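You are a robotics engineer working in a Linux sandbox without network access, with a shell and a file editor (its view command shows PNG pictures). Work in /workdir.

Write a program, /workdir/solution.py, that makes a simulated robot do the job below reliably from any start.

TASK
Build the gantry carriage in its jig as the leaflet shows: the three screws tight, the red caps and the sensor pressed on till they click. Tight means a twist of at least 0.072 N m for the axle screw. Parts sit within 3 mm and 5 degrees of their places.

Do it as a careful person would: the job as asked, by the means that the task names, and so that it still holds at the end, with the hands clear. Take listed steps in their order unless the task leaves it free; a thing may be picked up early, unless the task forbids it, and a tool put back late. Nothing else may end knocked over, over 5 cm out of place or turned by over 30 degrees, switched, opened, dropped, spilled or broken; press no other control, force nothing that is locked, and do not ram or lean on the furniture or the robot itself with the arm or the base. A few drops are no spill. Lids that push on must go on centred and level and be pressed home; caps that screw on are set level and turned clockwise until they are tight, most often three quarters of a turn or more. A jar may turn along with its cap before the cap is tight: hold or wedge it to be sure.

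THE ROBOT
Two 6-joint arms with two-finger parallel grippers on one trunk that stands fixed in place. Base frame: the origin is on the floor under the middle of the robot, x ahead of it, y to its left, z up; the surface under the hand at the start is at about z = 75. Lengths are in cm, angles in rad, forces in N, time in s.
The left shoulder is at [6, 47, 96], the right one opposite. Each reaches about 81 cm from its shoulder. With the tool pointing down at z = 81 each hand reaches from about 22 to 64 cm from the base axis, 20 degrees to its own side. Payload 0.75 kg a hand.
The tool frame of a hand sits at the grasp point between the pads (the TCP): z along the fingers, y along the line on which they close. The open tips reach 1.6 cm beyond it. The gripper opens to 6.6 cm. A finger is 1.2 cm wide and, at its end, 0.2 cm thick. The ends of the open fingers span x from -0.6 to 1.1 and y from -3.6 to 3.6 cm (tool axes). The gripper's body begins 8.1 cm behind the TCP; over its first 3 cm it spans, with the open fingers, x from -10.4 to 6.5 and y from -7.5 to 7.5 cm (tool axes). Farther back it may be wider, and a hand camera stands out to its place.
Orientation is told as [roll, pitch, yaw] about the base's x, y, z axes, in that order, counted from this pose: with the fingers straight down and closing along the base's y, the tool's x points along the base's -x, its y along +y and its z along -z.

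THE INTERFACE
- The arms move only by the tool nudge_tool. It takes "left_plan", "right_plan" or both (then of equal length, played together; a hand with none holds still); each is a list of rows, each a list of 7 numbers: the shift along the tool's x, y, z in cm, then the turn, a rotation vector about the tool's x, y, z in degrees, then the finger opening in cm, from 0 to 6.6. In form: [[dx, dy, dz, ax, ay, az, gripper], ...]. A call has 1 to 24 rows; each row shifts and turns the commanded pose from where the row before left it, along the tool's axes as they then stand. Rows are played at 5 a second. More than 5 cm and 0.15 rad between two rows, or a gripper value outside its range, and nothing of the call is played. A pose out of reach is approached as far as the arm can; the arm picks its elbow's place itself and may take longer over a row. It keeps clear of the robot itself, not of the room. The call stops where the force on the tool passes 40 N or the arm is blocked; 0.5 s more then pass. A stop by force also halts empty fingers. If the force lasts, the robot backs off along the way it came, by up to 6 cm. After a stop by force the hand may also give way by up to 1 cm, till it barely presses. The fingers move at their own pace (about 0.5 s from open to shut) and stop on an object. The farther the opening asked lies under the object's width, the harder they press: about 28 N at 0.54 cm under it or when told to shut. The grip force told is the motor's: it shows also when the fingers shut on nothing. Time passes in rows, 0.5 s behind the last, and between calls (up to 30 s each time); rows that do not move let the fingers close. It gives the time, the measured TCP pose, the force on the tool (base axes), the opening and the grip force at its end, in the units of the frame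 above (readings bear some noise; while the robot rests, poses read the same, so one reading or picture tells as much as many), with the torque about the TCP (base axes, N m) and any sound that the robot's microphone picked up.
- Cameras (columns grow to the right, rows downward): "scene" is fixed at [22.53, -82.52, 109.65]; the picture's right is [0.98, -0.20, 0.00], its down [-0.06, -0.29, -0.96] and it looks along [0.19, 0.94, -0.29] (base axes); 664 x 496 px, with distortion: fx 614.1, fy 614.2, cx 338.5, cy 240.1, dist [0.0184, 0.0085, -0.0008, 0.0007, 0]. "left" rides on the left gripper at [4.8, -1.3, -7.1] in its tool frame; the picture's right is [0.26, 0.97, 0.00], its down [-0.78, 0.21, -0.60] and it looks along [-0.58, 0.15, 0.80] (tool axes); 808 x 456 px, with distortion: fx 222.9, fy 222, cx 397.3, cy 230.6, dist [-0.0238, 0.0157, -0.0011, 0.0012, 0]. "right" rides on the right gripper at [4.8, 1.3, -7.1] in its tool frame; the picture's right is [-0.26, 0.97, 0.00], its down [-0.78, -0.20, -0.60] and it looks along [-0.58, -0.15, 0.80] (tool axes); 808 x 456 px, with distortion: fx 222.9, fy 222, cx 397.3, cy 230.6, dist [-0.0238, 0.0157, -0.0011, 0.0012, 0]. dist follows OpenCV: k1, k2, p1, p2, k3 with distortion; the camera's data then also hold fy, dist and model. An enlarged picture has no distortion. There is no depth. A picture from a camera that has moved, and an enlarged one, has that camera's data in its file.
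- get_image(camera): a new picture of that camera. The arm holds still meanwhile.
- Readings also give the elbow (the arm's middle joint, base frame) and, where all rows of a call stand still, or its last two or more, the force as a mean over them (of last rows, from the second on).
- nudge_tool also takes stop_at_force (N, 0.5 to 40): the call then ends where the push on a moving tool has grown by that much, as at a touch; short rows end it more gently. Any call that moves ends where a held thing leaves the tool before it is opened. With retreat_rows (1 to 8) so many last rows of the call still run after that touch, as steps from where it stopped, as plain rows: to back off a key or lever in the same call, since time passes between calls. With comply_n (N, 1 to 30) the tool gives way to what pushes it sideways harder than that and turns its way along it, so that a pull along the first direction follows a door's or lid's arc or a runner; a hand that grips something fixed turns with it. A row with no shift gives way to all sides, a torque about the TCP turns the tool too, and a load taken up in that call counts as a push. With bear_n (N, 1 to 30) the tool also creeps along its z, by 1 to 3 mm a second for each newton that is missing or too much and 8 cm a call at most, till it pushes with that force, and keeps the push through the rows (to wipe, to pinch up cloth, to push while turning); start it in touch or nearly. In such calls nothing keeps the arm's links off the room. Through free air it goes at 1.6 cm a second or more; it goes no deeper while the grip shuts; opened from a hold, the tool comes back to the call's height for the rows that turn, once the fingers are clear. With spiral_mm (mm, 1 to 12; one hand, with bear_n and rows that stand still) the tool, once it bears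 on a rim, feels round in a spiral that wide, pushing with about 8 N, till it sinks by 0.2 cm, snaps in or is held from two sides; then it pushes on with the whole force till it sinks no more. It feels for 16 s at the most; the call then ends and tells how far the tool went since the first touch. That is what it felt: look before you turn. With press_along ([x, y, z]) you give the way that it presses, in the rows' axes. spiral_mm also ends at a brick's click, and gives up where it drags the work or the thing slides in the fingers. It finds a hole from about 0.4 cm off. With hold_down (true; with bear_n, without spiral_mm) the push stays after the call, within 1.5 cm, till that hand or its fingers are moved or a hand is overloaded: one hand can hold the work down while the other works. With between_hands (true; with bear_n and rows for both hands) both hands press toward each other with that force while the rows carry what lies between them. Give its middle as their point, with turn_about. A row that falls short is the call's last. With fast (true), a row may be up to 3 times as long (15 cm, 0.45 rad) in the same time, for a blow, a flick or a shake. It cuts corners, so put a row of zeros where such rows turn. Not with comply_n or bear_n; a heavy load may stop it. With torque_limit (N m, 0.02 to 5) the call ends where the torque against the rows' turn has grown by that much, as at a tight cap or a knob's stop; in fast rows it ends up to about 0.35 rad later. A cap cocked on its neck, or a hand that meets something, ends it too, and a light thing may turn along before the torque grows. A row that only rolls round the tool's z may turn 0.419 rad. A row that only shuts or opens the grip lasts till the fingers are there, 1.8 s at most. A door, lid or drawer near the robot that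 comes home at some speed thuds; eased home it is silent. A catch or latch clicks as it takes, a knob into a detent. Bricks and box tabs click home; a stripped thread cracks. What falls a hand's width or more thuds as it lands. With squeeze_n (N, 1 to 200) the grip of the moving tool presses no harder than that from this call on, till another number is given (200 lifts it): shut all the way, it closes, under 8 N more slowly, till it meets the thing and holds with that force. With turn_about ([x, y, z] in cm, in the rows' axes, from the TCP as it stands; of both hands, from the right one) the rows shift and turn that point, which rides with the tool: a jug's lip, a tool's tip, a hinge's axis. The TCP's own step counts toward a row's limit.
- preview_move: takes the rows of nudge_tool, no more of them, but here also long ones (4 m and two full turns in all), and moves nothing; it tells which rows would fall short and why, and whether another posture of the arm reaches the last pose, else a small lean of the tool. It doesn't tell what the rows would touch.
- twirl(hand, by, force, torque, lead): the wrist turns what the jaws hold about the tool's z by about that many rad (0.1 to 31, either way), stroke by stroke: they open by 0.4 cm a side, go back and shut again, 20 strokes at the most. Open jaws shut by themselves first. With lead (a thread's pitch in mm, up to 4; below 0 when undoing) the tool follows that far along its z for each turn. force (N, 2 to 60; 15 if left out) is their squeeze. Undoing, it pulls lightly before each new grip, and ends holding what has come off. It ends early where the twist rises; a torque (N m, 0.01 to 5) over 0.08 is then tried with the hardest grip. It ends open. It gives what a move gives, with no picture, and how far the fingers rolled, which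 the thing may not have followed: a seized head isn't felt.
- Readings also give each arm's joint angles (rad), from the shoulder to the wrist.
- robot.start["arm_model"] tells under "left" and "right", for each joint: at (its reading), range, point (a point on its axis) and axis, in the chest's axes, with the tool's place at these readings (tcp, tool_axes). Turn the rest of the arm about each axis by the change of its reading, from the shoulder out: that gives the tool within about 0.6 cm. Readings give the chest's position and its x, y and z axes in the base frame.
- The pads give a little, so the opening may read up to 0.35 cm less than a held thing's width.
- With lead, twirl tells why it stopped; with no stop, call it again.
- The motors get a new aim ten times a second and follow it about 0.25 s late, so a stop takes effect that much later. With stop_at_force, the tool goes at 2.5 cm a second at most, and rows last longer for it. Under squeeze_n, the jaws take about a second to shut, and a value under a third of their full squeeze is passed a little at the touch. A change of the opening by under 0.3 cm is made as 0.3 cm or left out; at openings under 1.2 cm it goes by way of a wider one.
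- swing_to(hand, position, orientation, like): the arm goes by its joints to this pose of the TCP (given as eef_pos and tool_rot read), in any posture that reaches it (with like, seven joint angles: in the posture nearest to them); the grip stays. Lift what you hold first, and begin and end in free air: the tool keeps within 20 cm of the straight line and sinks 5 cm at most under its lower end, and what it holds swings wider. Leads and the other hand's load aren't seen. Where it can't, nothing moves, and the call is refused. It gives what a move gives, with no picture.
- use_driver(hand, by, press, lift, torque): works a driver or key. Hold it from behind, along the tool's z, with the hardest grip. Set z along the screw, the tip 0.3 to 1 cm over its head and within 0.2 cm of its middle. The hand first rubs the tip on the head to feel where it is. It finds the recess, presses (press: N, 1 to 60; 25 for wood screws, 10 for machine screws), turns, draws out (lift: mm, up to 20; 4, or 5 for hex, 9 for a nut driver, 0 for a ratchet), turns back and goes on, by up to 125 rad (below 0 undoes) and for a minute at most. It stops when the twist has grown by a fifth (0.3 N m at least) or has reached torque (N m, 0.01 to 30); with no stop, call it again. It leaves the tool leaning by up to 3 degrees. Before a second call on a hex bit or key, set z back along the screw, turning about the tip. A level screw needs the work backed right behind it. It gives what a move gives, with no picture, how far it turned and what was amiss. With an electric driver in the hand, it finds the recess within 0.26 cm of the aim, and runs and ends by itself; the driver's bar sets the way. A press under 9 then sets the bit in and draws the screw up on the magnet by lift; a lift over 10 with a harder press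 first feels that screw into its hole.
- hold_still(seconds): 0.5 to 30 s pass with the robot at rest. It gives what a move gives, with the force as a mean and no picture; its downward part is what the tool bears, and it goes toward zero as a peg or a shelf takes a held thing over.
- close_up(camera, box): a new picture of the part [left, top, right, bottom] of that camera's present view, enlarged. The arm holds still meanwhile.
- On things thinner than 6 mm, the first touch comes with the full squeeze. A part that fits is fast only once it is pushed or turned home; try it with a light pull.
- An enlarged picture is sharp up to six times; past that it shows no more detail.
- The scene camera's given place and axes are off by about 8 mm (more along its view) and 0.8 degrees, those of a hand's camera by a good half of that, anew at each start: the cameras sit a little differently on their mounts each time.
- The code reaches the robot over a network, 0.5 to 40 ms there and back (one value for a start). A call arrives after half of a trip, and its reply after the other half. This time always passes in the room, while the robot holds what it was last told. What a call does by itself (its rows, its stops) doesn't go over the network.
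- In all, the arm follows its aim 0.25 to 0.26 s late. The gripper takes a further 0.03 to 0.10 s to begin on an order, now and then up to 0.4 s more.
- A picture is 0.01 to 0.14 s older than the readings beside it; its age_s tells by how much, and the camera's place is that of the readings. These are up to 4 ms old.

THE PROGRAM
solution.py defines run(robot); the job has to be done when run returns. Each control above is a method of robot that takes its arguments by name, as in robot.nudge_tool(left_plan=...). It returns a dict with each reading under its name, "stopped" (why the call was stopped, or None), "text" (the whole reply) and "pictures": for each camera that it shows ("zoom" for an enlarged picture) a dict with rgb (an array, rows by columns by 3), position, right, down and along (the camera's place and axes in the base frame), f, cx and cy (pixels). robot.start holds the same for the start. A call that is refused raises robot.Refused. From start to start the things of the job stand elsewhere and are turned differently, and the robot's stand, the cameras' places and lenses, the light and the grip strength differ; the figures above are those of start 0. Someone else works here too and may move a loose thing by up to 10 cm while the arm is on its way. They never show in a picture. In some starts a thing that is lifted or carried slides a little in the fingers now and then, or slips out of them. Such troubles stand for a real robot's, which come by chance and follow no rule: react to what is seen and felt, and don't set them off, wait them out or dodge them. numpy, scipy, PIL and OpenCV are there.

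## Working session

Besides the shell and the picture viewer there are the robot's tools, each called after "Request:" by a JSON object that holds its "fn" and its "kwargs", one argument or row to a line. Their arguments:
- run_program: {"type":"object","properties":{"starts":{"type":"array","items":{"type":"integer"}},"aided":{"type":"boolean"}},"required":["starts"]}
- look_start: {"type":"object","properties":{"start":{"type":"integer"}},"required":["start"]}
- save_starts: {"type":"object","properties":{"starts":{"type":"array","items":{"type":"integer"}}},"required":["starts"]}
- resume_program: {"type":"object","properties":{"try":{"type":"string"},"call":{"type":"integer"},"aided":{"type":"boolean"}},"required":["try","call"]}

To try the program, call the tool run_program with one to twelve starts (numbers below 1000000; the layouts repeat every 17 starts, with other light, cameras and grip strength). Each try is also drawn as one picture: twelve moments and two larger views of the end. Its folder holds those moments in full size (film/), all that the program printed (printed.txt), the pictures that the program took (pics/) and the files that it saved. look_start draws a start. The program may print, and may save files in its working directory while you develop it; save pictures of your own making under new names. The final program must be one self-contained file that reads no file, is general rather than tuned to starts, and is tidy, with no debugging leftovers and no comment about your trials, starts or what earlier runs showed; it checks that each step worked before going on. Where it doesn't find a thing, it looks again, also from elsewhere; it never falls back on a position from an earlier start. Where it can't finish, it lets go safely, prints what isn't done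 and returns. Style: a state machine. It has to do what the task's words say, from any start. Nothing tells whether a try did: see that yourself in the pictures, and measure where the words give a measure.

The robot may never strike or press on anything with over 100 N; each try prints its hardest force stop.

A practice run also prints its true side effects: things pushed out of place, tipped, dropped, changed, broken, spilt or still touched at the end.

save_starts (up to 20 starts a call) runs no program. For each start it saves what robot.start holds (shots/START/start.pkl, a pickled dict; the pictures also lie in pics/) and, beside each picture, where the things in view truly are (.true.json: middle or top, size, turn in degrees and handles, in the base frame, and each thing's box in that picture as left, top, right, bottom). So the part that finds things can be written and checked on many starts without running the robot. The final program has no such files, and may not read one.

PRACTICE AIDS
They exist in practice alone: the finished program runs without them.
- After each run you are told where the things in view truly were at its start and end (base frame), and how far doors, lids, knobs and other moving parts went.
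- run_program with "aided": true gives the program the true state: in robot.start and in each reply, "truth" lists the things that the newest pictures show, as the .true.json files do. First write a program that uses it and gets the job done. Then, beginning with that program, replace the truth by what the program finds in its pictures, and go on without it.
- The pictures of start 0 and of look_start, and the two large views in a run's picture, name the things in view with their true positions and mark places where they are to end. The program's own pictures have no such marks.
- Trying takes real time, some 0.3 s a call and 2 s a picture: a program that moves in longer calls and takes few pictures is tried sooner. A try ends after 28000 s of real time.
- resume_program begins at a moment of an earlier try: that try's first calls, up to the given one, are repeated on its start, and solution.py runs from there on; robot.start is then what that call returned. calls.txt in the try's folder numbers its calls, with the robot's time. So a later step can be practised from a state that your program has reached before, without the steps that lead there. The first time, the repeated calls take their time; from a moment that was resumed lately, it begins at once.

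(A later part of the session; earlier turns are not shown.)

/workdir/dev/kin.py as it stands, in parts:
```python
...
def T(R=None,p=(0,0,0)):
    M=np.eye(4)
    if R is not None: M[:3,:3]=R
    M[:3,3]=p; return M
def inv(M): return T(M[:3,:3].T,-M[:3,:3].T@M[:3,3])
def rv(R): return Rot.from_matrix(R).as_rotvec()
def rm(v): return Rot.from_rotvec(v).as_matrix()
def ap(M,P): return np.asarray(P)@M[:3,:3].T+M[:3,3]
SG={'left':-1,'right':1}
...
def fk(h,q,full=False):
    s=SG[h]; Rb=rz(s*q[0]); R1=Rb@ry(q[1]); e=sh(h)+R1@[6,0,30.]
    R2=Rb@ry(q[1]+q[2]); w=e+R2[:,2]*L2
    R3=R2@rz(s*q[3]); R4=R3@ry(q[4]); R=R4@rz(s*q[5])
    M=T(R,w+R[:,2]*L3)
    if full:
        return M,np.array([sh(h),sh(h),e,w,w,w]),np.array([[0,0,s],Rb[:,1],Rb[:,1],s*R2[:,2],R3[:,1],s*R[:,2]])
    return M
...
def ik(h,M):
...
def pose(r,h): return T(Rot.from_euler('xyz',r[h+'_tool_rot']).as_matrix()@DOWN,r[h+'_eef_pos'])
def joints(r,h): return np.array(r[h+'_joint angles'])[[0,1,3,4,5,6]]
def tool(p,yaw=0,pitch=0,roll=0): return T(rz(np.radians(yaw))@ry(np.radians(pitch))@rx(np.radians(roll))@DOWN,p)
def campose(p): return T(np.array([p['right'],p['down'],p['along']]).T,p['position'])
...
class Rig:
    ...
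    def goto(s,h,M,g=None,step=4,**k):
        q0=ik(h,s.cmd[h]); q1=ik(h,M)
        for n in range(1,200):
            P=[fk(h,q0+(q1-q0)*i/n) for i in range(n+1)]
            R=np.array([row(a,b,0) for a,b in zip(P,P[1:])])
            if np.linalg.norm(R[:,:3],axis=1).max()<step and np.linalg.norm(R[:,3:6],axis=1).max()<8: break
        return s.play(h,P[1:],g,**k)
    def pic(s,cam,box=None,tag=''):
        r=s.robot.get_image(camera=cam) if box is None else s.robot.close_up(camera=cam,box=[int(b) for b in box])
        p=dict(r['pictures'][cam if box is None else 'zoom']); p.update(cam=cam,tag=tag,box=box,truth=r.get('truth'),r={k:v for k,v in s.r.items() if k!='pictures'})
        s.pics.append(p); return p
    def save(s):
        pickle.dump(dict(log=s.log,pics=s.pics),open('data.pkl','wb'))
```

View /workdir/v/a.png

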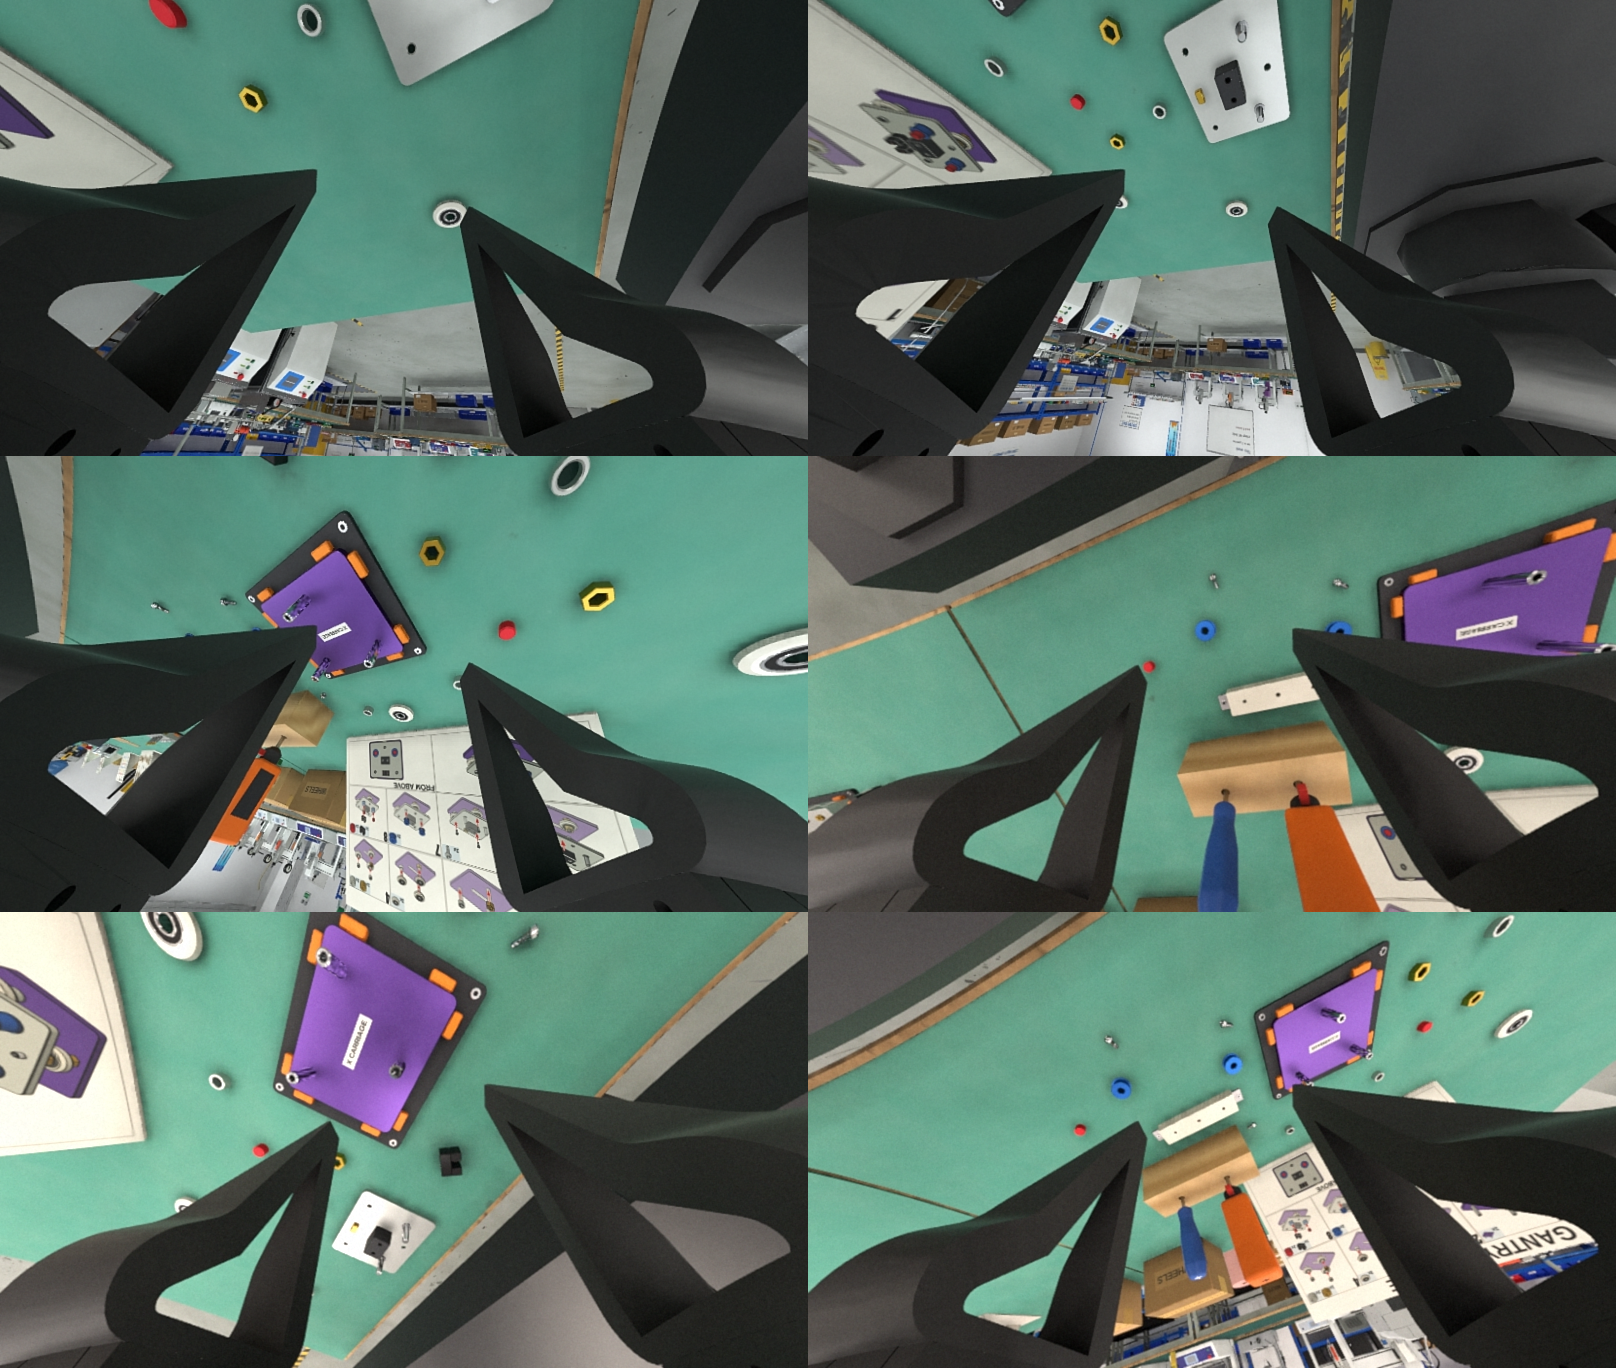

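```bash
cd /workdir; cat > dev/an2.py <<'EOF'
import sys; sys.path.insert(0,'dev')
from kin import *
from scipy.optimize import least_squares
np.set_printoptions(precision=3,suppress=True,linewidth=200)
def proj(p,C,P):
    q=ap(inv(C),P); x=q[...,0]/q[...,2]; y=q[...,1]/q[...,2]
    if 'dist' in p:
        k1,k2,p1,p2,k3=p['dist']; r2=x*x+y*y; g=1+k1*r2+k2*r2*r2
        x,y=x*g+2*p1*x*y+p2*(r2+2*x*x), y*g+p1*(r2+2*y*y)+2*p2*x*y
    return np.stack([p['f']*x+p['cx'], p.get('fy',p['f'])*y+p['cy']],-1), q[...,2]
def blobs(p):
    im=cv2.GaussianBlur(p['rgb'],(0,0),.7).astype('f4')+8
    l=np.log(im); a=l[...,0]-l[...,1]; b=l[...,2]-l[...,1]
    m=(a<-0.3)&(b<0)&(b>-0.4)&(im[...,1]>70)
    a0,b0=np.median(a[m]),np.median(b[m])
    fg=(np.hypot(a-a0,(b-b0)*1.3)>0.25).astype('u1')
    fg=cv2.morphologyEx(fg,cv2.MORPH_CLOSE,np.ones((3,3),'u1'))
    cs,_=cv2.findContours(fg,cv2.RETR_CCOMP,cv2.CHAIN_APPROX_NONE)
    out=[]
    for c,hh in zip(cs,_[0]):
        if hh[3]>=0: continue
        hl=cv2.convexHull(c); M=cv2.moments(hl)
        if M['m00']<25 or M['m00']>5000 or c.min()<2 or c[...,0].max()>805: continue
        out.append((M['m10']/M['m00'],M['m01']/M['m00'],M['m00']+cv2.arcLength(hl,True)/2))
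    return np.array(out)
def shape(t):
    a=np.linspace(0,2*np.pi,24,endpoint=False); r=t['size'][0]/2; h=t['size'][2]/2
    if t['name']=='hexagon spacer': a=np.arange(6)*np.pi/3+np.radians(t['yaw'])
    prof=[(r,-h),(r,h)] if t['name']!='guide wheel' else [(r-.35,-h),(r,-.2),(r,.2),(r-.35,h)]
    return np.vstack([np.c_[rr*np.cos(a),rr*np.sin(a),np.full(len(a),z)] for rr,z in prof])+[*t['centre'][:2],75+h]
def cen(p,C,V):
    u,z=proj(p,C,V)
    if z.min()<1: return np.array([9999,9999,1.])
    M=cv2.moments(cv2.convexHull(u.astype('f4'))); 
    if M['m00']==0: return np.array([9999,9999,1.])
    return np.array([M['m10']/M['m00'],M['m01']/M['m00'],M['m00']])
def pnp(p):
    B=blobs(p); C=campose(p)
    S=[shape(t) for t in p['truth'] if t['name'] not in('tool plate','axle screw')]
    if len(B)<3: return None
    best=(0,)
    pr=np.array([cen(p,C,V) for V in S]); ok=(pr[:,0]>-60)&(pr[:,0]<870)&(pr[:,1]>-60)&(pr[:,1]<500)
    S=[V for V,o in zip(S,ok) if o]; 
    if len(S)<4: return None
    P=np.array([V.mean(0) for V in S]); ar=pr[ok,2]
    rng=np.random.default_rng(0); M=pose(p['r'],p['cam'])
    for it in range(1500):
        Ct=M@T(rm(rng.normal(0,.045,3)),rng.normal(0,.3,3))@inv(M)@C
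        u,_=proj(p,Ct,P); d=np.linalg.norm(u[:,None]-B[None,:,:2],axis=2)+100*(abs(np.log(ar[:,None]/B[None,:,2]))>.55)
        sc=np.exp(-(d.min(1)/7)**2).sum()
        if sc>best[0]: best=(sc,Ct)
    if best[0]==0: return None
    Ct=best[1]
    for thr in (14,8,3):
        u=np.array([cen(p,Ct,V) for V in S]); d=np.linalg.norm(u[:,None,:2]-B[None,:,:2],axis=2)+100*(abs(np.log(u[:,None,2]/B[None,:,2]))>.45)
        I=np.where(d.min(1)<thr)[0]; J=d.argmin(1)[I]
        if len(I)<4: return None
        off=u[I,:2]-proj(p,Ct,P[I])[0]
        f=lambda x:np.r_[(proj(p,Ct@T(rm(x[:3]),x[3:]),P[I])[0]+off-B[J,:2]).ravel()]
        s=least_squares(f,np.zeros(6),loss='soft_l1'); Ct=Ct@T(rm(s.x[:3]),s.x[3:])
    return Ct,P[I],B[J,:2]-off,np.sqrt(np.mean(s.fun**2))
if __name__=='__main__':
    D=pickle.load(open(sys.argv[1],'rb')); out=[]
    for i,p in enumerate(D['pics']):
        r=pnp(p)
        if r is None: continue
        h=p['cam']; M=pose(p['r'],h); Mt=r[0]@inv(campose(p))@M
        E=inv(M)@Mt
        print(i,h,len(r[1]),'%.2f'%r[3],joints(p['r'],h),'tool',np.degrees(rv(E[:3,:3])),E[:3,3],'base',np.degrees(rv(Mt[:3,:3]@M[:3,:3].T)),Mt[:3,3]-M[:3,3])
        out.append((i,{k:v for k,v in p.items() if k!='rgb'},r))
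    pickle.dump(out,open(sys.argv[1]+'.pnp','wb'))
EOF
python3 dev/an2.py runs/005_start0/data.pkl
```

```text
1 left 10 0.51 [ 0.911  0.534  1.199 -0.267  1.431 -1.386] tool [-0.579 -0.726  0.973] [-0.198  0.091  0.376] base [-0.718  0.266 -1.105] [ 0.007 -0.137 -0.412]
2 left 8 0.36 [ 0.682 -0.154  2.307  0.206  0.634 -0.347] tool [ 0.144 -0.587  1.037] [0.15  0.041 0.33 ] base [-0.336 -0.595 -0.987] [ 0.009  0.028 -0.364]
3 left 7 0.52 [ 1.185  0.33   1.45  -0.246  1.279 -0.22 ] tool [ 1.06  -0.823  1.021] [ 0.08  -0.064  0.181] base [-0.647  0.976 -1.213] [-0.025  0.074 -0.193]
4 left 7 0.51 [ 0.538  0.134  1.869  0.192  0.752 -1.007] tool [-0.501  0.037  0.804] [-0.026  0.057  0.11 ] base [ 0.292 -0.711 -0.556] [ 0.086 -0.048 -0.079]
5 left 5 0.62 [ 1.145  0.065  1.943 -0.25   1.054 -0.976] tool [-0.376 -1.271  0.831] [-0.19   0.035  0.556] base [-1.008  0.49  -1.092] [ 0.042 -0.169 -0.562]
6 left 8 0.40 [ 0.998  0.627  0.904 -0.122  1.669  0.311] tool [ 0.742 -0.393  1.448] [ 0.321 -0.259  0.545] base [-0.718  0.325 -1.477] [-0.372  0.063 -0.57 ]
7 left 6 0.39 [ 1.021 -0.084  2.056 -0.361  1.272  1.477] tool [1.075 1.088 1.094] [0.619 0.084 0.208] base [-1.079  0.968 -1.197] [-0.539 -0.048 -0.375]
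8 left 9 0.39 [1.002 0.59  1.012 0.384 1.534 1.543] tool [1.425 1.267 1.476] [0.299 0.351 0.235] base [-2.253  0.078 -0.855] [-0.495  0.104 -0.111]
9 left 6 0.46 [1.005 0.887 0.546 0.368 1.763 1.169] tool [1.838 1.029 1.642] [0.206 0.251 0.248] base [-2.388  0.648 -1.004] [-0.306  0.198 -0.185]
10 left 6 0.51 [ 1.079  0.129  1.738 -0.33   1.436  2.072] tool [-0.086  1.12   1.284] [0.762 0.175 0.337] base [-0.569  1.102 -1.172] [-0.498 -0.367 -0.585]
11 left 9 0.39 [ 0.86   0.398  1.407 -0.211  1.143 -1.443] tool [-0.731 -0.706  0.792] [-0.119  0.05   0.362] base [-0.762 -0.027 -1.039] [ 0.049 -0.128 -0.359]
12 left 11 0.35 [ 0.585  0.367  1.457 -0.145  1.606 -0.981] tool [-0.009 -0.983  1.406] [-0.177  0.143  0.55 ] base [-1.186  0.365 -1.184] [ 0.052 -0.017 -0.593]
14 left 8 0.50 [0.86  0.105 1.915 0.166 1.194 0.878] tool [1.942 0.208 1.252] [0.308 0.263 0.536] base [-2.128 -0.017 -0.925] [-0.412  0.209 -0.488]
15 left 10 0.34 [ 0.628  0.428  1.258  0.108  1.588 -0.62 ] tool [ 0.321 -0.979  1.254] [0.067 0.061 0.435] base [-1.228 -0.026 -1.06 ] [-0.039  0.078 -0.436]
16 left 4 0.27 [ 0.754  0.691  1.049  0.243  1.241 -1.468] tool [ 1.805 -0.856  0.952] [0.06  1.088 0.124] base [ 0.25   1.629 -1.477] [ 0.935 -0.573  0.003]
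17 left 10 0.34 [ 0.569  0.073  1.81   0.103  1.258 -0.651] tool [ 0.635 -0.692  1.145] [-0.087  0.229  0.28 ] base [-0.939  0.235 -1.121] [ 0.23  -0.019 -0.292]
18 left 7 0.91 [ 1.133  0.356  1.583  0.003  1.011 -0.213] tool [ 0.915 -0.383  0.885] [-0.032  0.056  0.064] base [-0.502  0.634 -1.056] [ 0.066 -0.029 -0.054]
19 left 7 0.30 [ 0.588  0.457  1.22  -0.072  1.691  0.768] tool [1.156 0.911 1.526] [0.1   0.012 0.422] base [-1.503  0.937 -1.165] [-0.162  0.07  -0.396]
20 left 4 0.35 [ 0.712  0.304  1.812  0.29   0.766 -0.23 ] tool [ 0.229 -0.696  0.698] [0.119 0.092 0.186] base [-0.593 -0.566 -0.594] [-0.006  0.079 -0.225]
21 left 6 0.34 [0.611 0.063 2.014 0.187 0.951 0.74 ] tool [1.372 0.344 1.134] [0.201 0.249 0.297] base [-1.401 -0.202 -1.133] [-0.249  0.135 -0.332]
22 left 8 0.79 [ 0.922  0.681  1.08  -0.393  1.466  1.51 ] tool [1.179 0.97  1.204] [0.592 0.307 0.226] base [-1.148  0.634 -1.435] [-0.581  0.058 -0.393]
23 left 5 0.12 [ 1.086  0.52   1.382 -0.117  1.501  1.613] tool [2.762 0.465 0.628] [0.52  0.384 0.75 ] base [-2.655 -0.719 -0.821] [-0.653  0.291 -0.686]
24 left 10 0.36 [ 0.778  0.082  1.901 -0.159  0.955 -0.49 ] tool [ 0.715 -0.508  0.67 ] [-0.056  0.095  0.205] base [-0.473  0.544 -0.836] [ 0.15  -0.043 -0.172]
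25 left 9 0.39 [ 0.634 -0.129  2.035 -0.024  1.391 -0.55 ] tool [ 0.515 -0.924  1.331] [-0.055  0.127  0.545] base [-1.187  0.274 -1.185] [ 0.078  0.056 -0.554]
27 left 8 0.88 [ 1.018  0.503  1.48  -0.548  1.201  1.916] tool [0.68  1.346 1.002] [0.555 0.442 0.212] base [-0.863  0.912 -1.304] [-0.553  0.082 -0.485]
28 left 6 0.47 [ 0.742  0.065  2.129  0.044  0.824 -0.171] tool [ 0.461 -0.526  0.671] [ 0.072 -0.027  0.354] base [-0.65  -0.053 -0.717] [-0.041 -0.001 -0.359]
29 left 8 0.30 [ 1.145  0.696  0.92  -0.04   1.834  0.033] tool [ 0.506 -1.354  1.247] [ 0.16  -0.346  0.596] base [-1.546  0.199 -1.103] [-0.434  0.158 -0.537]
31 right 8 0.20 [ 0.698 -0.223  2.215  0.012  1.213 -0.948] tool [-1.722 -2.866  3.097] [-0.141  0.26   0.546] base [ 2.563  1.821 -3.298] [-0.299  0.107 -0.534]
32 right 9 0.35 [ 1.098  0.197  1.705  0.229  0.873 -0.012] tool [-2.849 -0.274  3.696] [ 0.492 -0.621 -0.106] base [ 1.816  3.544 -2.448] [ 0.254 -0.729 -0.205]
33 right 6 0.15 [ 1.075  0.072  2.087 -0.141  0.705 -0.264] tool [-2.176 -0.474  4.504] [ 0.638 -0.223  0.08 ] base [ 1.668  2.937 -3.72 ] [ 0.16  -0.635 -0.182]
34 right 7 0.29 [1.084 0.431 1.522 0.234 1.089 0.147] tool [-2.256 -0.124  3.127] [ 0.509 -0.162  0.179] base [ 1.195  2.19  -2.943] [-0.247 -0.446 -0.239]
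35 right 6 0.35 [ 0.923  0.094  1.88  -0.541  1.25  -0.841] tool [-2.769 -2.865  2.965] [-0.032  0.495  1.138] base [ 2.822  2.602 -3.151] [-0.023 -0.542 -1.117]
36 right 6 0.19 [ 1.169  0.215  1.89  -0.225  0.805  0.269] tool [-1.549  0.469  3.744] [ 0.827 -0.349  0.399] base [ 1.252  2.134 -3.243] [-0.001 -0.813 -0.551]
37 right 10 0.35 [ 1.237  0.714  0.81  -0.248  1.73  -0.017] tool [-4.166  0.004  1.213] [ 0.68  -0.383  0.515] base [ 1.68   3.654 -1.627] [ 0.214 -0.849 -0.328]
39 right 6 0.66 [ 1.047  0.066  1.951  0.021  0.812 -0.983] tool [-1.527 -2.132  4.2  ] [ 0.565 -0.084  0.349] base [ 1.798  3.337 -3.185] [ 0.375 -0.366 -0.417]
41 right 6 0.72 [ 1.129  0.164  1.861 -0.106  0.906 -0.827] tool [-2.099 -2.227  3.833] [ 0.584 -0.094  0.391] base [ 1.702  3.401 -3.097] [ 0.401 -0.425 -0.402]
43 right 4 0.39 [ 0.878  0.452  1.573 -0.086  1.473 -0.826] tool [ 0.238 -0.786  3.685] [-0.442  1.032 -0.238] base [ 0.229 -1.31  -3.533] [-1.044  0.367  0.303]
45 right 4 0.17 [ 0.356 -0.222  2.386  0.564  0.73  -1.578] tool [-0.015 -2.573  4.373] [ 0.051 -0.556 -0.043] base [ 3.231  1.807 -3.47 ] [ 0.543 -0.093  0.099]
46 right 7 0.37 [0.953 0.052 1.892 0.024 1.103 0.241] tool [-3.266  0.454  3.196] [ 0.687 -0.303  0.358] base [ 2.314  2.722 -2.884] [-0.315 -0.64  -0.428]
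47 right 4 0.19 [ 0.918  0.332  1.389 -0.122  1.415  1.772] tool [1.431 8.291 2.563] [-1.621 -0.633 -0.121] base [ 5.435  6.454 -2.484] [ 0.599 -1.611  0.295]
48 right 4 0.22 [ 1.073  0.581  1.168 -0.131  1.497 -1.157] tool [-2.041 -3.496  2.011] [ 0.232 -0.017  0.465] base [ 1.607  3.435 -2.46 ] [ 0.187 -0.238 -0.422]
50 right 8 0.31 [ 1.031 -0.07   1.962 -0.154  1.009  1.199] tool [-1.23   3.22   3.825] [ 0.326 -0.872  0.274] base [ 2.354  3.561 -2.878] [-0.322 -0.78  -0.478]
51 right 7 0.42 [ 0.935  0.534  1.11   0.311  1.361 -0.974] tool [-1.457 -3.532  2.4  ] [0.406 0.051 0.087] base [ 2.601  3.078 -2.03 ] [ 0.045 -0.359 -0.21 ]
52 right 10 0.43 [1.114 0.417 1.41  0.01  1.297 0.328] tool [-3.098  0.926  2.709] [ 0.669 -0.251  0.19 ] base [ 1.542  2.898 -2.65 ] [-0.298 -0.646 -0.203]
53 right 4 0.15 [ 0.874 -0.089  2.187 -0.059  0.949 -1.236] tool [-1.102 -1.96   3.932] [-0.216  0.123  0.255] base [ 1.425  2.154 -3.721] [-0.195  0.127 -0.269]
54 right 8 0.20 [ 1.148  0.178  1.82  -0.264  1.157  0.122] tool [-3.264  0.661  3.255] [ 0.752 -0.004  0.344] base [ 1.509  2.905 -3.312] [-0.241 -0.717 -0.335]
55 right 8 0.29 [ 1.004  0.169  1.817  0.113  1.066 -0.215] tool [-2.607 -0.947  3.243] [ 0.47  -0.097  0.322] base [ 1.781  2.437 -3.017] [-0.107 -0.425 -0.376]
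56 right 9 0.48 [ 1.087  0.065  1.962 -0.052  0.665  0.62 ] tool [-1.462  0.899  4.428] [ 0.544 -0.759  0.14 ] base [ 1.784  2.984 -3.236] [-0.034 -0.803 -0.495]
58 right 8 0.29 [ 1.131  0.077  1.981 -0.293  0.859  0.227] tool [-1.953  0.55   3.67 ] [ 0.906 -0.272  0.471] base [ 1.491  2.403 -3.096] [-0.026 -0.858 -0.617]
59 right 5 0.29 [ 0.815  0.063  1.977  0.117  1.014 -1.639] tool [ 0.123 -2.853  3.653] [-0.047 -0.141  0.111] base [ 1.985  2.485 -3.374] [ 0.06   0.149 -0.093]
```

```bash
cd /workdir; cat > dev/an3.py <<'EOF'
import sys; sys.path.insert(0,'dev')
from an2 import *
D=pickle.load(open('runs/005_start0/data.pkl.pnp','rb'))
for h in SG:
    L=[(p,r) for i,p,r in D if p['cam']==h and len(r[1])>=5]
    for p,r in L[:6]:
        q=joints(p['r'],h); M=fk(h,q); E=inv(M)@pose(p['r'],h); C=inv(M)@campose(p)
        print(E[:3,3],np.degrees(rv(E[:3,:3])),C[:3,3], np.array(p['r']['chest position']))
    C0=np.mean([inv(pose(p['r'],h))@campose(p) for p,r in L],0); C0[:3,:3]=Rot.from_matrix(C0[:3,:3]).as_matrix()
    def grav(q):
        M,P,A=fk(h,q,True); pts=[(P[1]+P[2])/2,(P[2]+P[3])/2,P[3]*.6+M[:3,3]*.4]; m=[.8,.8,.9]; first=[2,3,6]
        t=np.zeros(6)
        for c,mm,k in zip(pts,m,first): t[:k]+=(np.cross(A,c-P)@[0,0,-9.81*mm]/100)[:k]
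        return t
    def models(name,x,p):
        q=ik(h,pose(p['r'],h)); Cm=C0@T(rm(x[:3]),x[3:6])
        if name=='off': return fk(h,q+x[6:12])@Cm
        if name=='offg': return fk(h,q+x[6:12]+x[12:18]*grav(q))@Cm
        if name=='offgb': return fk(h,q+x[6:12]+x[12:18]*grav(q)+x[18:24]*np.tanh(grav(q)/.02))@Cm
        if name=='base':
            M=fk(h,q); return T(rm(x[6:9])@M[:3,:3],M[:3,3]+x[9:12])@Cm
        if name=='basecam':
            M=campose(p)@inv(C0); return T(rm(x[6:9])@M[:3,:3],M[:3,3]+x[9:12])@Cm
        if name=='offcam':
            q=ik(h,campose(p)@inv(C0)); return fk(h,q+x[6:12]+x[12:18]*grav(q))@Cm
        if name=='both':
            M=fk(h,q+x[6:12]+x[12:18]*grav(q)); return T(rm(x[18:21])@M[:3,:3],M[:3,3]+x[21:24])@Cm
    for name,n in (('off',12),('offg',18),('offgb',24),('base',12),('basecam',12),('offcam',18),('both',24)):
        f=lambda x:np.concatenate([(proj(p,models(name,x,p),r[1])[0]-r[2]).ravel() for p,r in L]+[x*.3])
        s=least_squares(f,np.zeros(n),loss='soft_l1')
        print(h,name,'rms %.2f med %.2f'%(np.sqrt(np.mean(s.fun**2)),np.median(abs(s.fun))),np.degrees(s.x[:3]),s.x[3:6],np.degrees(s.x[6:]))
EOF
python3 dev/an3.py
```

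```text
[ 0.006 -0.045 -0.06 ] [-0.032 -0.112 -0.141] [ 4.913 -1.291 -7.257] [ 0.01  0.01 96.01]
[ 0.001  0.02  -0.012] [-0.001 -0.094  0.016] [ 4.773 -1.2   -7.208] [ 0.01  0.01 96.01]
[ 0.073 -0.033  0.008] [ 0.017  0.082 -0.031] [ 4.881 -1.193 -7.185] [ 0.01  0.01 96.01]
[ 0.044 -0.074 -0.029] [ 0.091 -0.029 -0.016] [ 4.81  -1.25  -7.201] [ 0.01  0.01 96.01]
[-0.025 -0.015 -0.041] [ 0.02  -0.167 -0.181] [ 4.892 -1.288 -7.216] [ 0.01  0.01 96.01]
[ 0.011  0.043 -0.076] [-0.009 -0.205 -0.05 ] [ 4.792 -1.147 -7.286] [ 0.01  0.01 96.01]
left off rms 0.77 med 0.46 [ 0.482  1.883 -2.944] [ 0.03  -0.122  0.114] [-0.116 -0.174  0.377  0.882 -0.849 -4.994]
left offg rms 0.73 med 0.42 [ 0.574  1.811 -2.793] [ 0.028 -0.209  0.316] [-0.096 -0.91   0.476  0.835 -0.928 -4.818  0.     0.042  0.054  0.603  0.342  0.   ]
left offgb rms 0.70 med 0.43 [ 0.578  1.75  -2.712] [ 0.027 -0.206  0.302] [-0.097 -0.468  0.283  0.831 -0.999 -4.7   -0.     0.043  0.045  0.61   0.883  0.     0.    -0.468  0.283 -0.007 -0.094  0.   ]
left base rms 1.18 med 0.70 [ 0.495 -1.393  1.568] [ 0.529  0.118 -0.082] [ -1.206   0.224   0.922  -3.677  -7.641 -23.828]
left basecam rms 1.20 med 0.67 [ 0.441 -1.413  1.597] [ 0.58   0.205 -0.184] [ -1.18    0.306   0.958  -6.835 -10.387 -32.072]
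left offcam rms 0.82 med 0.47 [ 0.563  2.122 -3.234] [ 0.033 -0.162  0.281] [-0.039 -0.83   0.435  0.892 -0.952 -5.346  0.     0.039  0.073  0.816  0.436  0.   ]
left both rms 0.64 med 0.35 [ 0.493  1.681 -2.557] [ 0.027 -0.087  0.124] [ -0.268  -0.455   0.026   0.76   -0.712  -4.667  -0.      0.014   0.011  -0.005   0.125  -0.      0.035   0.048   0.037 -17.773   2.688 -19.782]
[-0.002  0.042 -0.008] [ 0.051 -0.123  0.065] [ 4.895  1.144 -7.151] [ 0.01  0.01 96.01]
[-0.    -0.014 -0.042] [-0.052 -0.086 -0.044] [ 4.752  1.082 -7.213] [ 0.01  0.01 96.01]
[ 0.045  0.006 -0.016] [ 0.001 -0.076  0.218] [ 4.858  1.103 -7.114] [ 0.01  0.01 96.01]
[ 0.021 -0.012 -0.038] [-0.061 -0.03  -0.054] [ 4.747  1.148 -7.234] [ 0.01  0.01 96.01]
[ 0.022  0.033 -0.009] [-0.054  0.047  0.101] [ 4.96   1.168 -7.042] [ 0.01  0.01 96.01]
[ 0.045 -0.055 -0.036] [ 0.099 -0.079 -0.05 ] [ 4.818  1.04  -7.158] [ 0.01  0.01 96.01]
right off rms 0.68 med 0.35 [-0.353 -2.191  3.559] [-0.038 -0.445 -0.014] [-1.285 -0.163  0.172  3.292  0.347 -3.532]
right offg rms 0.63 med 0.35 [-0.16  -2.026  3.29 ] [-0.033 -0.438  0.171] [-1.314 -0.788 -0.175  3.286  0.143 -3.254 -0.     0.034  0.2    0.048  0.318  0.   ]
right offgb rms 0.61 med 0.36 [-0.153 -1.943  3.153] [-0.031 -0.442  0.192] [-1.345 -0.424 -0.125  3.31   0.167 -3.145 -0.     0.037  0.222 -0.622  0.225 -0.    -0.    -0.424 -0.125  0.117  0.03   0.   ]
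right base rms 1.69 med 0.91 [ 0.336  0.888 -1.647] [-0.322 -0.18   0.134] [  2.717   3.833  -4.755   9.477 -36.823   0.446]
right basecam rms 1.72 med 0.93 [ 0.414  0.862 -1.683] [-0.463 -0.042  0.117] [  2.813   3.856  -4.753  -1.135 -34.298  -5.392]
right offcam rms 0.59 med 0.35 [-0.093 -2.904  4.393] [-0.04  -0.375  0.224] [-1.155 -0.987  0.061  3.382  0.031 -4.571  0.     0.04   0.195  0.163  0.463  0.   ]
right both rms 0.53 med 0.28 [-0.15  -1.701  2.723] [-0.026 -0.285  0.04 ] [ -0.821  -1.295   0.233   3.524   0.206  -2.296  -0.      0.039   0.166   0.029  -0.171   0.     -0.176  -0.086  -0.026  28.511  -9.636 -23.624]
```

```bash
cd /workdir; cat >> dev/kin.py <<'EOF'
def proj(p,C,P):
    q=ap(inv(C),P); x=q[...,0]/q[...,2]; y=q[...,1]/q[...,2]
    if 'dist' in p:
        k1,k2,p1,p2,k3=p['dist']; r2=x*x+y*y; g=1+k1*r2+k2*r2*r2
        x,y=x*g+2*p1*x*y+p2*(r2+2*x*x), y*g+p1*(r2+2*y*y)+2*p2*x*y
    return np.stack([p['f']*x+p['cx'], p.get('fy',p['f'])*y+p['cy']],-1), q[...,2]
def mount(h):
    s=SG[h]; R=np.array([[-s*.2557,.9667,0],[-.7755,-s*.2051,-.5971],[-.5772,-s*.1527,.8022]]).T
    return T(Rot.from_matrix(R).as_matrix(),[4.8,s*1.28,-7.15])
OFF0={'left':np.radians([-0.116,-0.174,0.377,0.882,-0.849,-1.6]),'right':np.radians([-1.285,-0.163,0.172,3.292,0.347,0.6])}
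def true0(h,M): return fk(h,ik(h,M)+OFF0[h])
def cmd0(h,M):
    q=ik(h,M); return None if q is None else fk(h,q-OFF0[h])
def zoom_at(g,h,P,size,tag,C=None):
    w=g.robot.start['pictures'][h]
    if C is None: C=campose(w) if h=='scene' else true0(h,pose(g.r,h))@mount(h)
    u,z=proj(w,C,np.array(P,float)); H,W=w['rgb'].shape[:2]
    hh=max(size/2*w['f']/z,H/12); ww=hh*W/H
    b=np.clip([u[0]-ww,u[1]-hh,u[0]+ww,u[1]+hh],0,[W,H,W,H])
    return g.pic(h,np.round(b),tag)
def aim(P,d,yaw,pitch,h):
    R=tool([0,0,0],yaw,pitch)[:3,:3]; v=np.array([-.35,-SG[h]*.1,.93]); v/=np.linalg.norm(v)
    return T(R,np.array(P)-R@(mount(h)[:3,3]+d*v))
EOF
cat > solution.py <<'EOF'
import sys; sys.path.insert(0,'/workdir/dev')
from kin import *
def run(robot):
    g=Rig(robot)
    g.goto('right',tool([25,-40,108],0))
    def see(h,P,d,yaw,pitch,size,tag,more=()):
        M=cmd0(h,aim(P,d,yaw,pitch,h))
        if M is None or abs(ik(h,M)[5])>3: print('no',tag,yaw,pitch); return
        A=g.cmd[h].copy(); A[2,3]=max(A[2,3],88); B=M.copy(); B[2,3]=max(B[2,3],88)
        for X in (A,B,M):
            if ik(h,X) is not None: g.goto(h,X)
        g.pic(h,None,tag+'_w'); zoom_at(g,h,P,size,tag)
        for Q,s,t in more: zoom_at(g,h,Q,s,t)
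    h='left'; J=[39.7,2.0,76]
    for yaw,pitch in ((0,15),(-50,-10),(-90,15),(40,20),(-140,0),(90,10),(-50,-28)):
        see(h,J,22,yaw,pitch,19,'jig',[([43,6,78],6,'post'),([36.5,2,78],6,'post')])
    for yaw,pitch in ((0,20),(-50,-20),(-120,0),(60,-10),(100,15),(-20,-30)):
        see(h,[28.4,22.1,76],20,yaw,pitch,15,'plate',[([32,22.1,76],4,'stud'),([26.4,18,77],5,'pin'),([25,22,75.6],3,'hole')])
    for tag,P,s in (('sensor',[25.6,8.5,75.7],5),('round',[37.6,21.7,75.5],3),('hex',[45.6,23.1,75.5],3.5),('wheel',[34.5,42.1,75.5],5),('cap',[46.5,17,75.5],3)):
        for yaw,pitch in ((0,20),(-60,-25),(70,-25))+(((-150,-25),(-100,-25),(110,-25)) if tag=='sensor' else ()):
            see(h,P,15,yaw,pitch,s,tag)
    g.goto(h,tool([30,20,95],0)); g.goto(h,tool([25,40,108],0))
    h='right'
    for tag,P,s in (('screw',[27.5,-23.8,75.3],2.5),('idler',[32.5,-26.4,75.7],4),('screw',[31.9,-10.8,75.3],2.5)):
        for yaw,pitch in ((0,20),(60,-25),(-60,-25)):
            see(h,P,15,yaw,pitch,s,tag)
    for M in (tool([34,-20,100],0),tool([36,-38,100],40),tool([35,-5,100],-50),tool([42,-14,108],10,20),tool([30,-20,92],0,-20),tool([40,-44,100],70)):
        A=g.cmd[h].copy(); A[2,3]=max(A[2,3],101); g.goto(h,A); g.goto(h,M); g.pic(h,None,'block_w'); zoom_at(g,h,[52,-24,85],30,'block'); zoom_at(g,h,[43,-20,76],12,'bar')
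    g.save()
EOF
```

```text
(no output)
```

Request:
{"fn": "run_program", "kwargs": {
  "starts": [0],
  "aided": true
}}

```text
start 0: the program crashed; ended at 211 s after 234 calls; force stops 0; side effects: none; picture: runs/006_start0/film.png
truly, at the start (base frame, cm): round spacer middle [55.0, -5.9, 75.5], turned -25.0 degrees; round spacer middle [23.6, 1.4, 75.5], turned 62.0 degrees; hexagon spacer middle [45.6, 23.1, 75.5], turned 127.0 degrees; round spacer middle [52.0, 10.8, 75.5], turned 9.0 degrees; round spacer middle [37.6, 21.7, 75.5], turned -128.0 degrees; hexagon spacer middle [37.7, 13.6, 75.5], turned -111.0 degrees; guide wheel middle [56.5, -0.2, 75.5], turned 72.0 degrees; guide wheel middle [54.5, 32.7, 75.5], turned 161.0 degrees; guide wheel middle [34.5, 42.1, 75.5], turned 52.0 degrees; tool plate middle [28.4, 22.1, 76.6], turned -91.0 degrees; belt idler middle [32.5, -26.4, 75.7], turned -123.0 degrees; belt idler middle [36.9, -11.9, 75.7], turned 161.0 degrees; axle screw middle [49.8, -12.3, 75.3], turned -17.0 degrees; axle screw middle [31.9, -10.8, 75.3], turned 104.0 degrees; axle screw middle [27.5, -23.8, 75.3], turned -41.0 degrees; idler cap middle [46.5, 17.0, 75.5], turned 5.0 degrees
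truly, at the end (base frame, cm): round spacer middle [23.6, 1.4, 75.5], turned 62.0 degrees; hexagon spacer middle [45.6, 23.1, 75.5], turned 127.0 degrees; round spacer middle [52.0, 10.8, 75.5], turned 9.0 degrees; round spacer middle [37.6, 21.7, 75.5], turned -128.0 degrees; hexagon spacer middle [37.7, 13.6, 75.5], turned -111.0 degrees; guide wheel middle [56.5, -0.2, 75.5], turned 72.0 degrees; guide wheel middle [54.5, 32.7, 75.5], turned 161.0 degrees; guide wheel middle [34.5, 42.1, 75.5], turned 52.0 degrees; tool plate middle [28.4, 22.1, 76.6], turned -91.0 degrees; belt idler middle [32.5, -26.4, 75.7], turned -123.0 degrees; belt idler middle [36.9, -11.9, 75.7], turned 161.0 degrees; axle screw middle [49.8, -12.3, 75.3], turned -17.0 degrees; axle screw middle [31.9, -10.8, 75.3], turned 104.0 degrees; axle screw middle [27.5, -23.8, 75.3], turned -41.0 degrees; idler cap middle [46.5, 17.0, 75.5], turned 5.0 degrees; idler cap middle [35.0, -35.3, 75.5], turned 151.0 degrees
no jig 0 15
no jig -90 15
no sensor 110 -25
Traceback (most recent call last):
  File "solution.py", line 28, in run
    A=g.cmd[h].copy(); A[2,3]=max(A[2,3],101); g.goto(h,A); g.goto(h,M); g.pic(h,None,'block_w'); zoom_at(g,h,[52,-24,85],30,'block'); zoom_at(g,h,[43,-20,76],12,'bar')
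                                                            ~~~~~~^^^^^
  File "/workdir/dev/kin.py", line 61, in goto
    P=[fk(h,q0+(q1-q0)*i/n) for i in range(n+1)]
                ~~^~~
TypeError: unsupported operand type(s) for -: 'NoneType' and 'float'
```

```bash
cd /workdir; cat runs/006*/printed.txt; cat > dev/mont.py <<'EOF'
import sys,pickle,cv2,numpy as np
def mont(ims,out,cols=3,w=None,gamma=1):
    H,W=ims[0].shape[:2]
    if w: H=int(H*w/W); W=w
    ims=[cv2.resize(i,(W,H),interpolation=cv2.INTER_AREA) if i.shape[:2]!=(H,W) else i for i in ims]
    while len(ims)%cols: ims.append(np.zeros_like(ims[0]))
    im=np.vstack([np.hstack(ims[k:k+cols]) for k in range(0,len(ims),cols)])
    if gamma!=1: im=(255*(im/255.)**gamma).astype('u1')
    cv2.imwrite(out,im)
def lab(p,t):
    im=p['rgb'][:,:,::-1].copy(); cv2.putText(im,str(t),(5,25),0,.8,(0,255,255),2); return im
if __name__=='__main__':
    import glob
    D=pickle.load(open(glob.glob('runs/'+sys.argv[1]+'*/data.pkl')[0],'rb'))
    tags=sys.argv[2].split(',')
    ims=[lab(p,f"{i} {p['tag']}") for i,p in enumerate(D['pics']) if p['tag'] in tags or str(i) in tags]
    mont(ims,'v/a.png',int(sys.argv[3]) if len(sys.argv)>3 else 3,int(sys.argv[4]) if len(sys.argv)>4 else 600,float(sys.argv[5]) if len(sys.argv)>5 else 1)
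EOF
python3 dev/mont.py 006 sensor,round,hex,wheel,cap 3 560 0.75
```

```text
no jig 0 15
no jig -90 15
no sensor 110 -25
Traceback (most recent call last):
  File "solution.py", line 28, in run
    A=g.cmd[h].copy(); A[2,3]=max(A[2,3],101); g.goto(h,A); g.goto(h,M); g.pic(h,None,'block_w'); zoom_at(g,h,[52,-24,85],30,'block'); zoom_at(g,h,[43,-20,76],12,'bar')
                                                            ~~~~~~^^^^^
  File "/workdir/dev/kin.py", line 61, in goto
    P=[fk(h,q0+(q1-q0)*i/n) for i in range(n+1)]
                ~~^~~
TypeError: unsupported operand type(s) for -: 'NoneType' and 'float'Traceback (most recent call last):
  File "/workdir/dev/mont.py", line 14, in <module>
    D=pickle.load(open(glob.glob('runs/'+sys.argv[1]+'*/data.pkl')[0],'rb'))
                       ~~~~~~~~~~~~~~~~~~~~~~~~~~~~~~~~~~~~~~~~~~~^^^
IndexError: list index out of range
```

View /workdir/v/a.png

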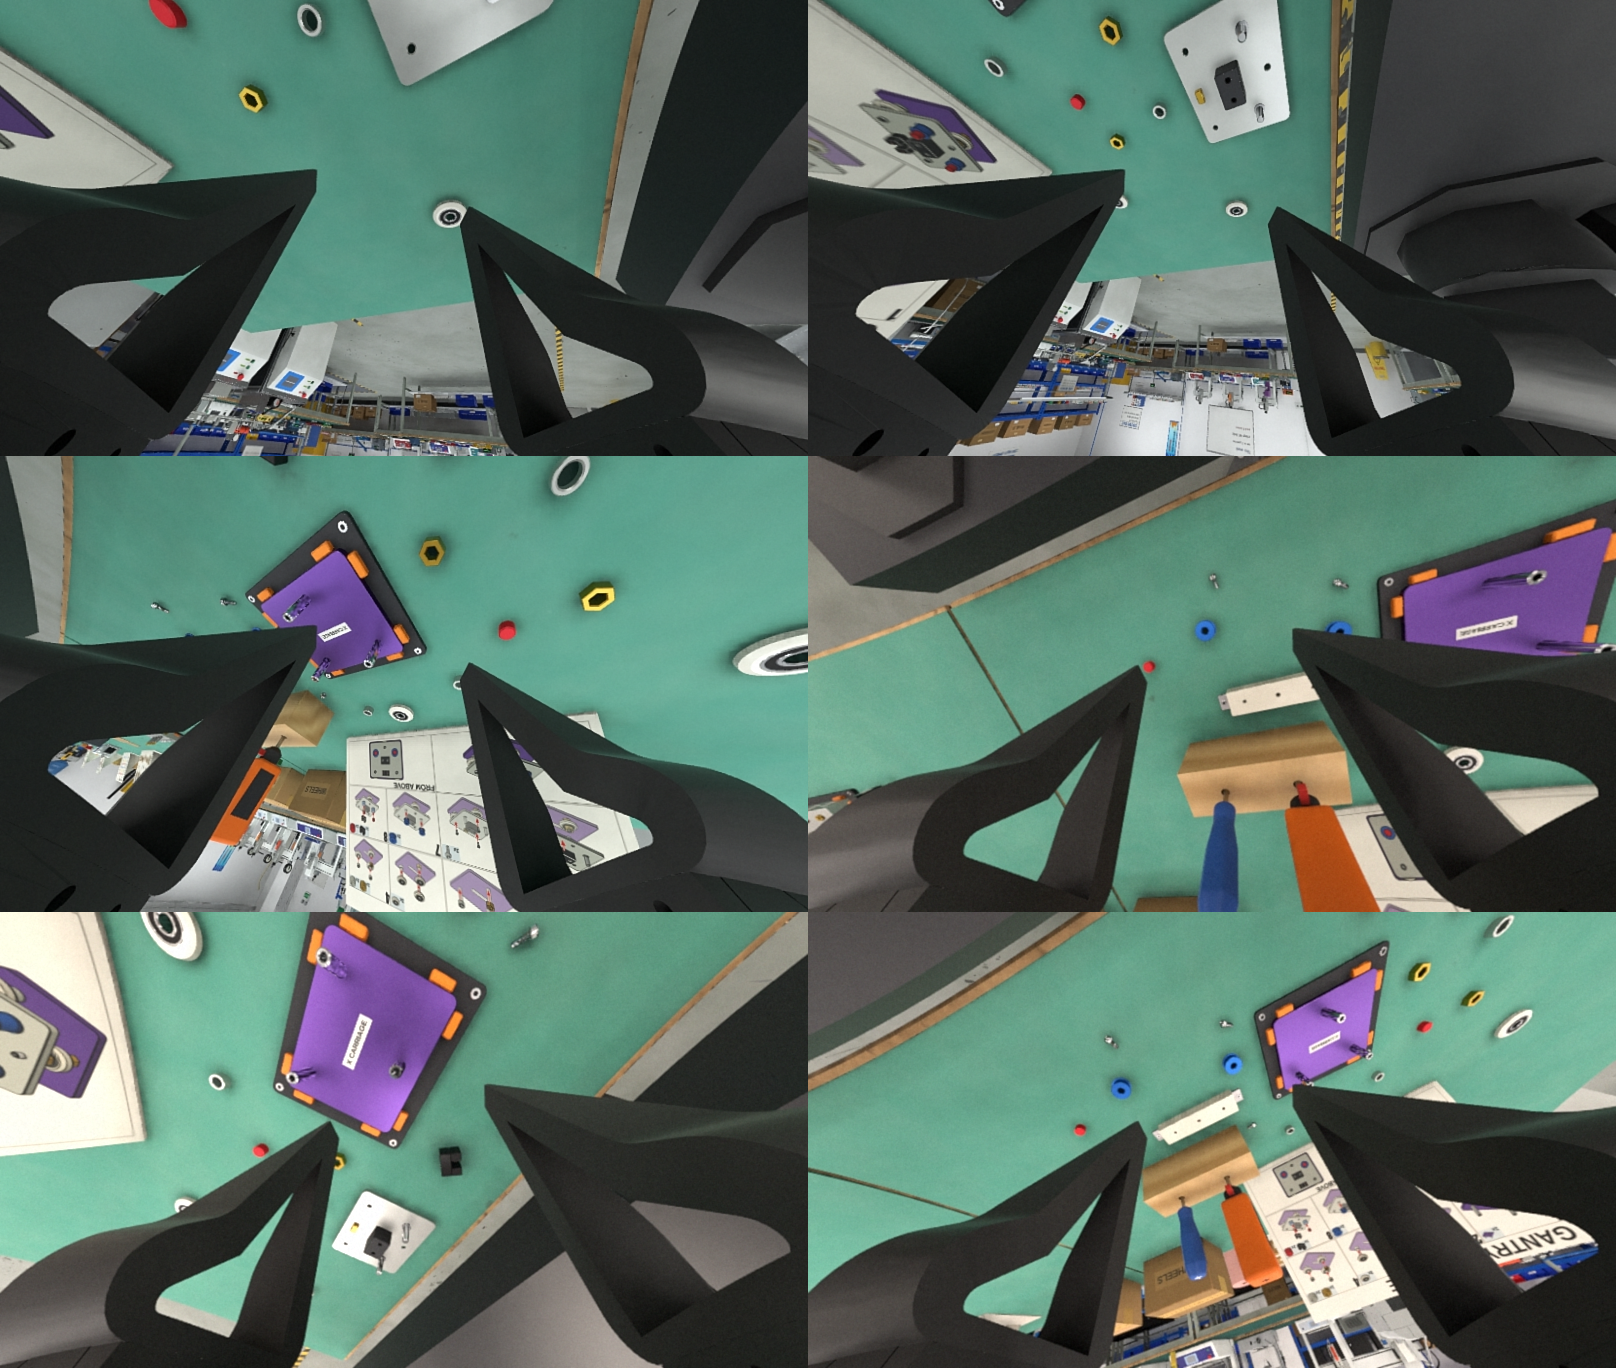

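```bash
cd /workdir; cat > dev/reb.py <<'EOF'
import sys; sys.path.insert(0,'dev')
from kin import *
import glob,json,os
d=glob.glob('runs/'+sys.argv[1]+'*')[0]
pics=[]
for f in sorted(glob.glob(d+'/pics/*.json')):
    if 'true' in f or '/000_' in f: continue
    p=json.load(open(f)); p['rgb']=cv2.imread(f[:-5]+'.png')[:,:,::-1].copy()
    n=os.path.basename(f)[4:-5]
    if n!='zoom': cam=n
    p['cam']=cam; p['tag']=n; pics.append(p)
tags=[]
for t,n,k in (('jig',5,['post','post']),('plate',6,['stud','pin','hole']),('sensor',5,[]),('round',3,[]),('hex',3,[]),('wheel',3,[]),('cap',3,[]),('screw',3,[]),('idler',3,[]),('screw',3,[]),('block',6,['bar'])):
    tags+=([t+'_w',t]+k)*n
for p,t in zip(pics,tags):
    assert (p['tag']=='zoom')!=(t.endswith('_w')); p['tag']=t
print(len(pics),len(tags))
pickle.dump(dict(pics=pics),open(d+'/data.pkl','wb'))
EOF
python3 dev/reb.py 006; python3 dev/mont.py 006 sensor,round,hex,wheel,cap 3 560 0.75
```

```text
111 120
```

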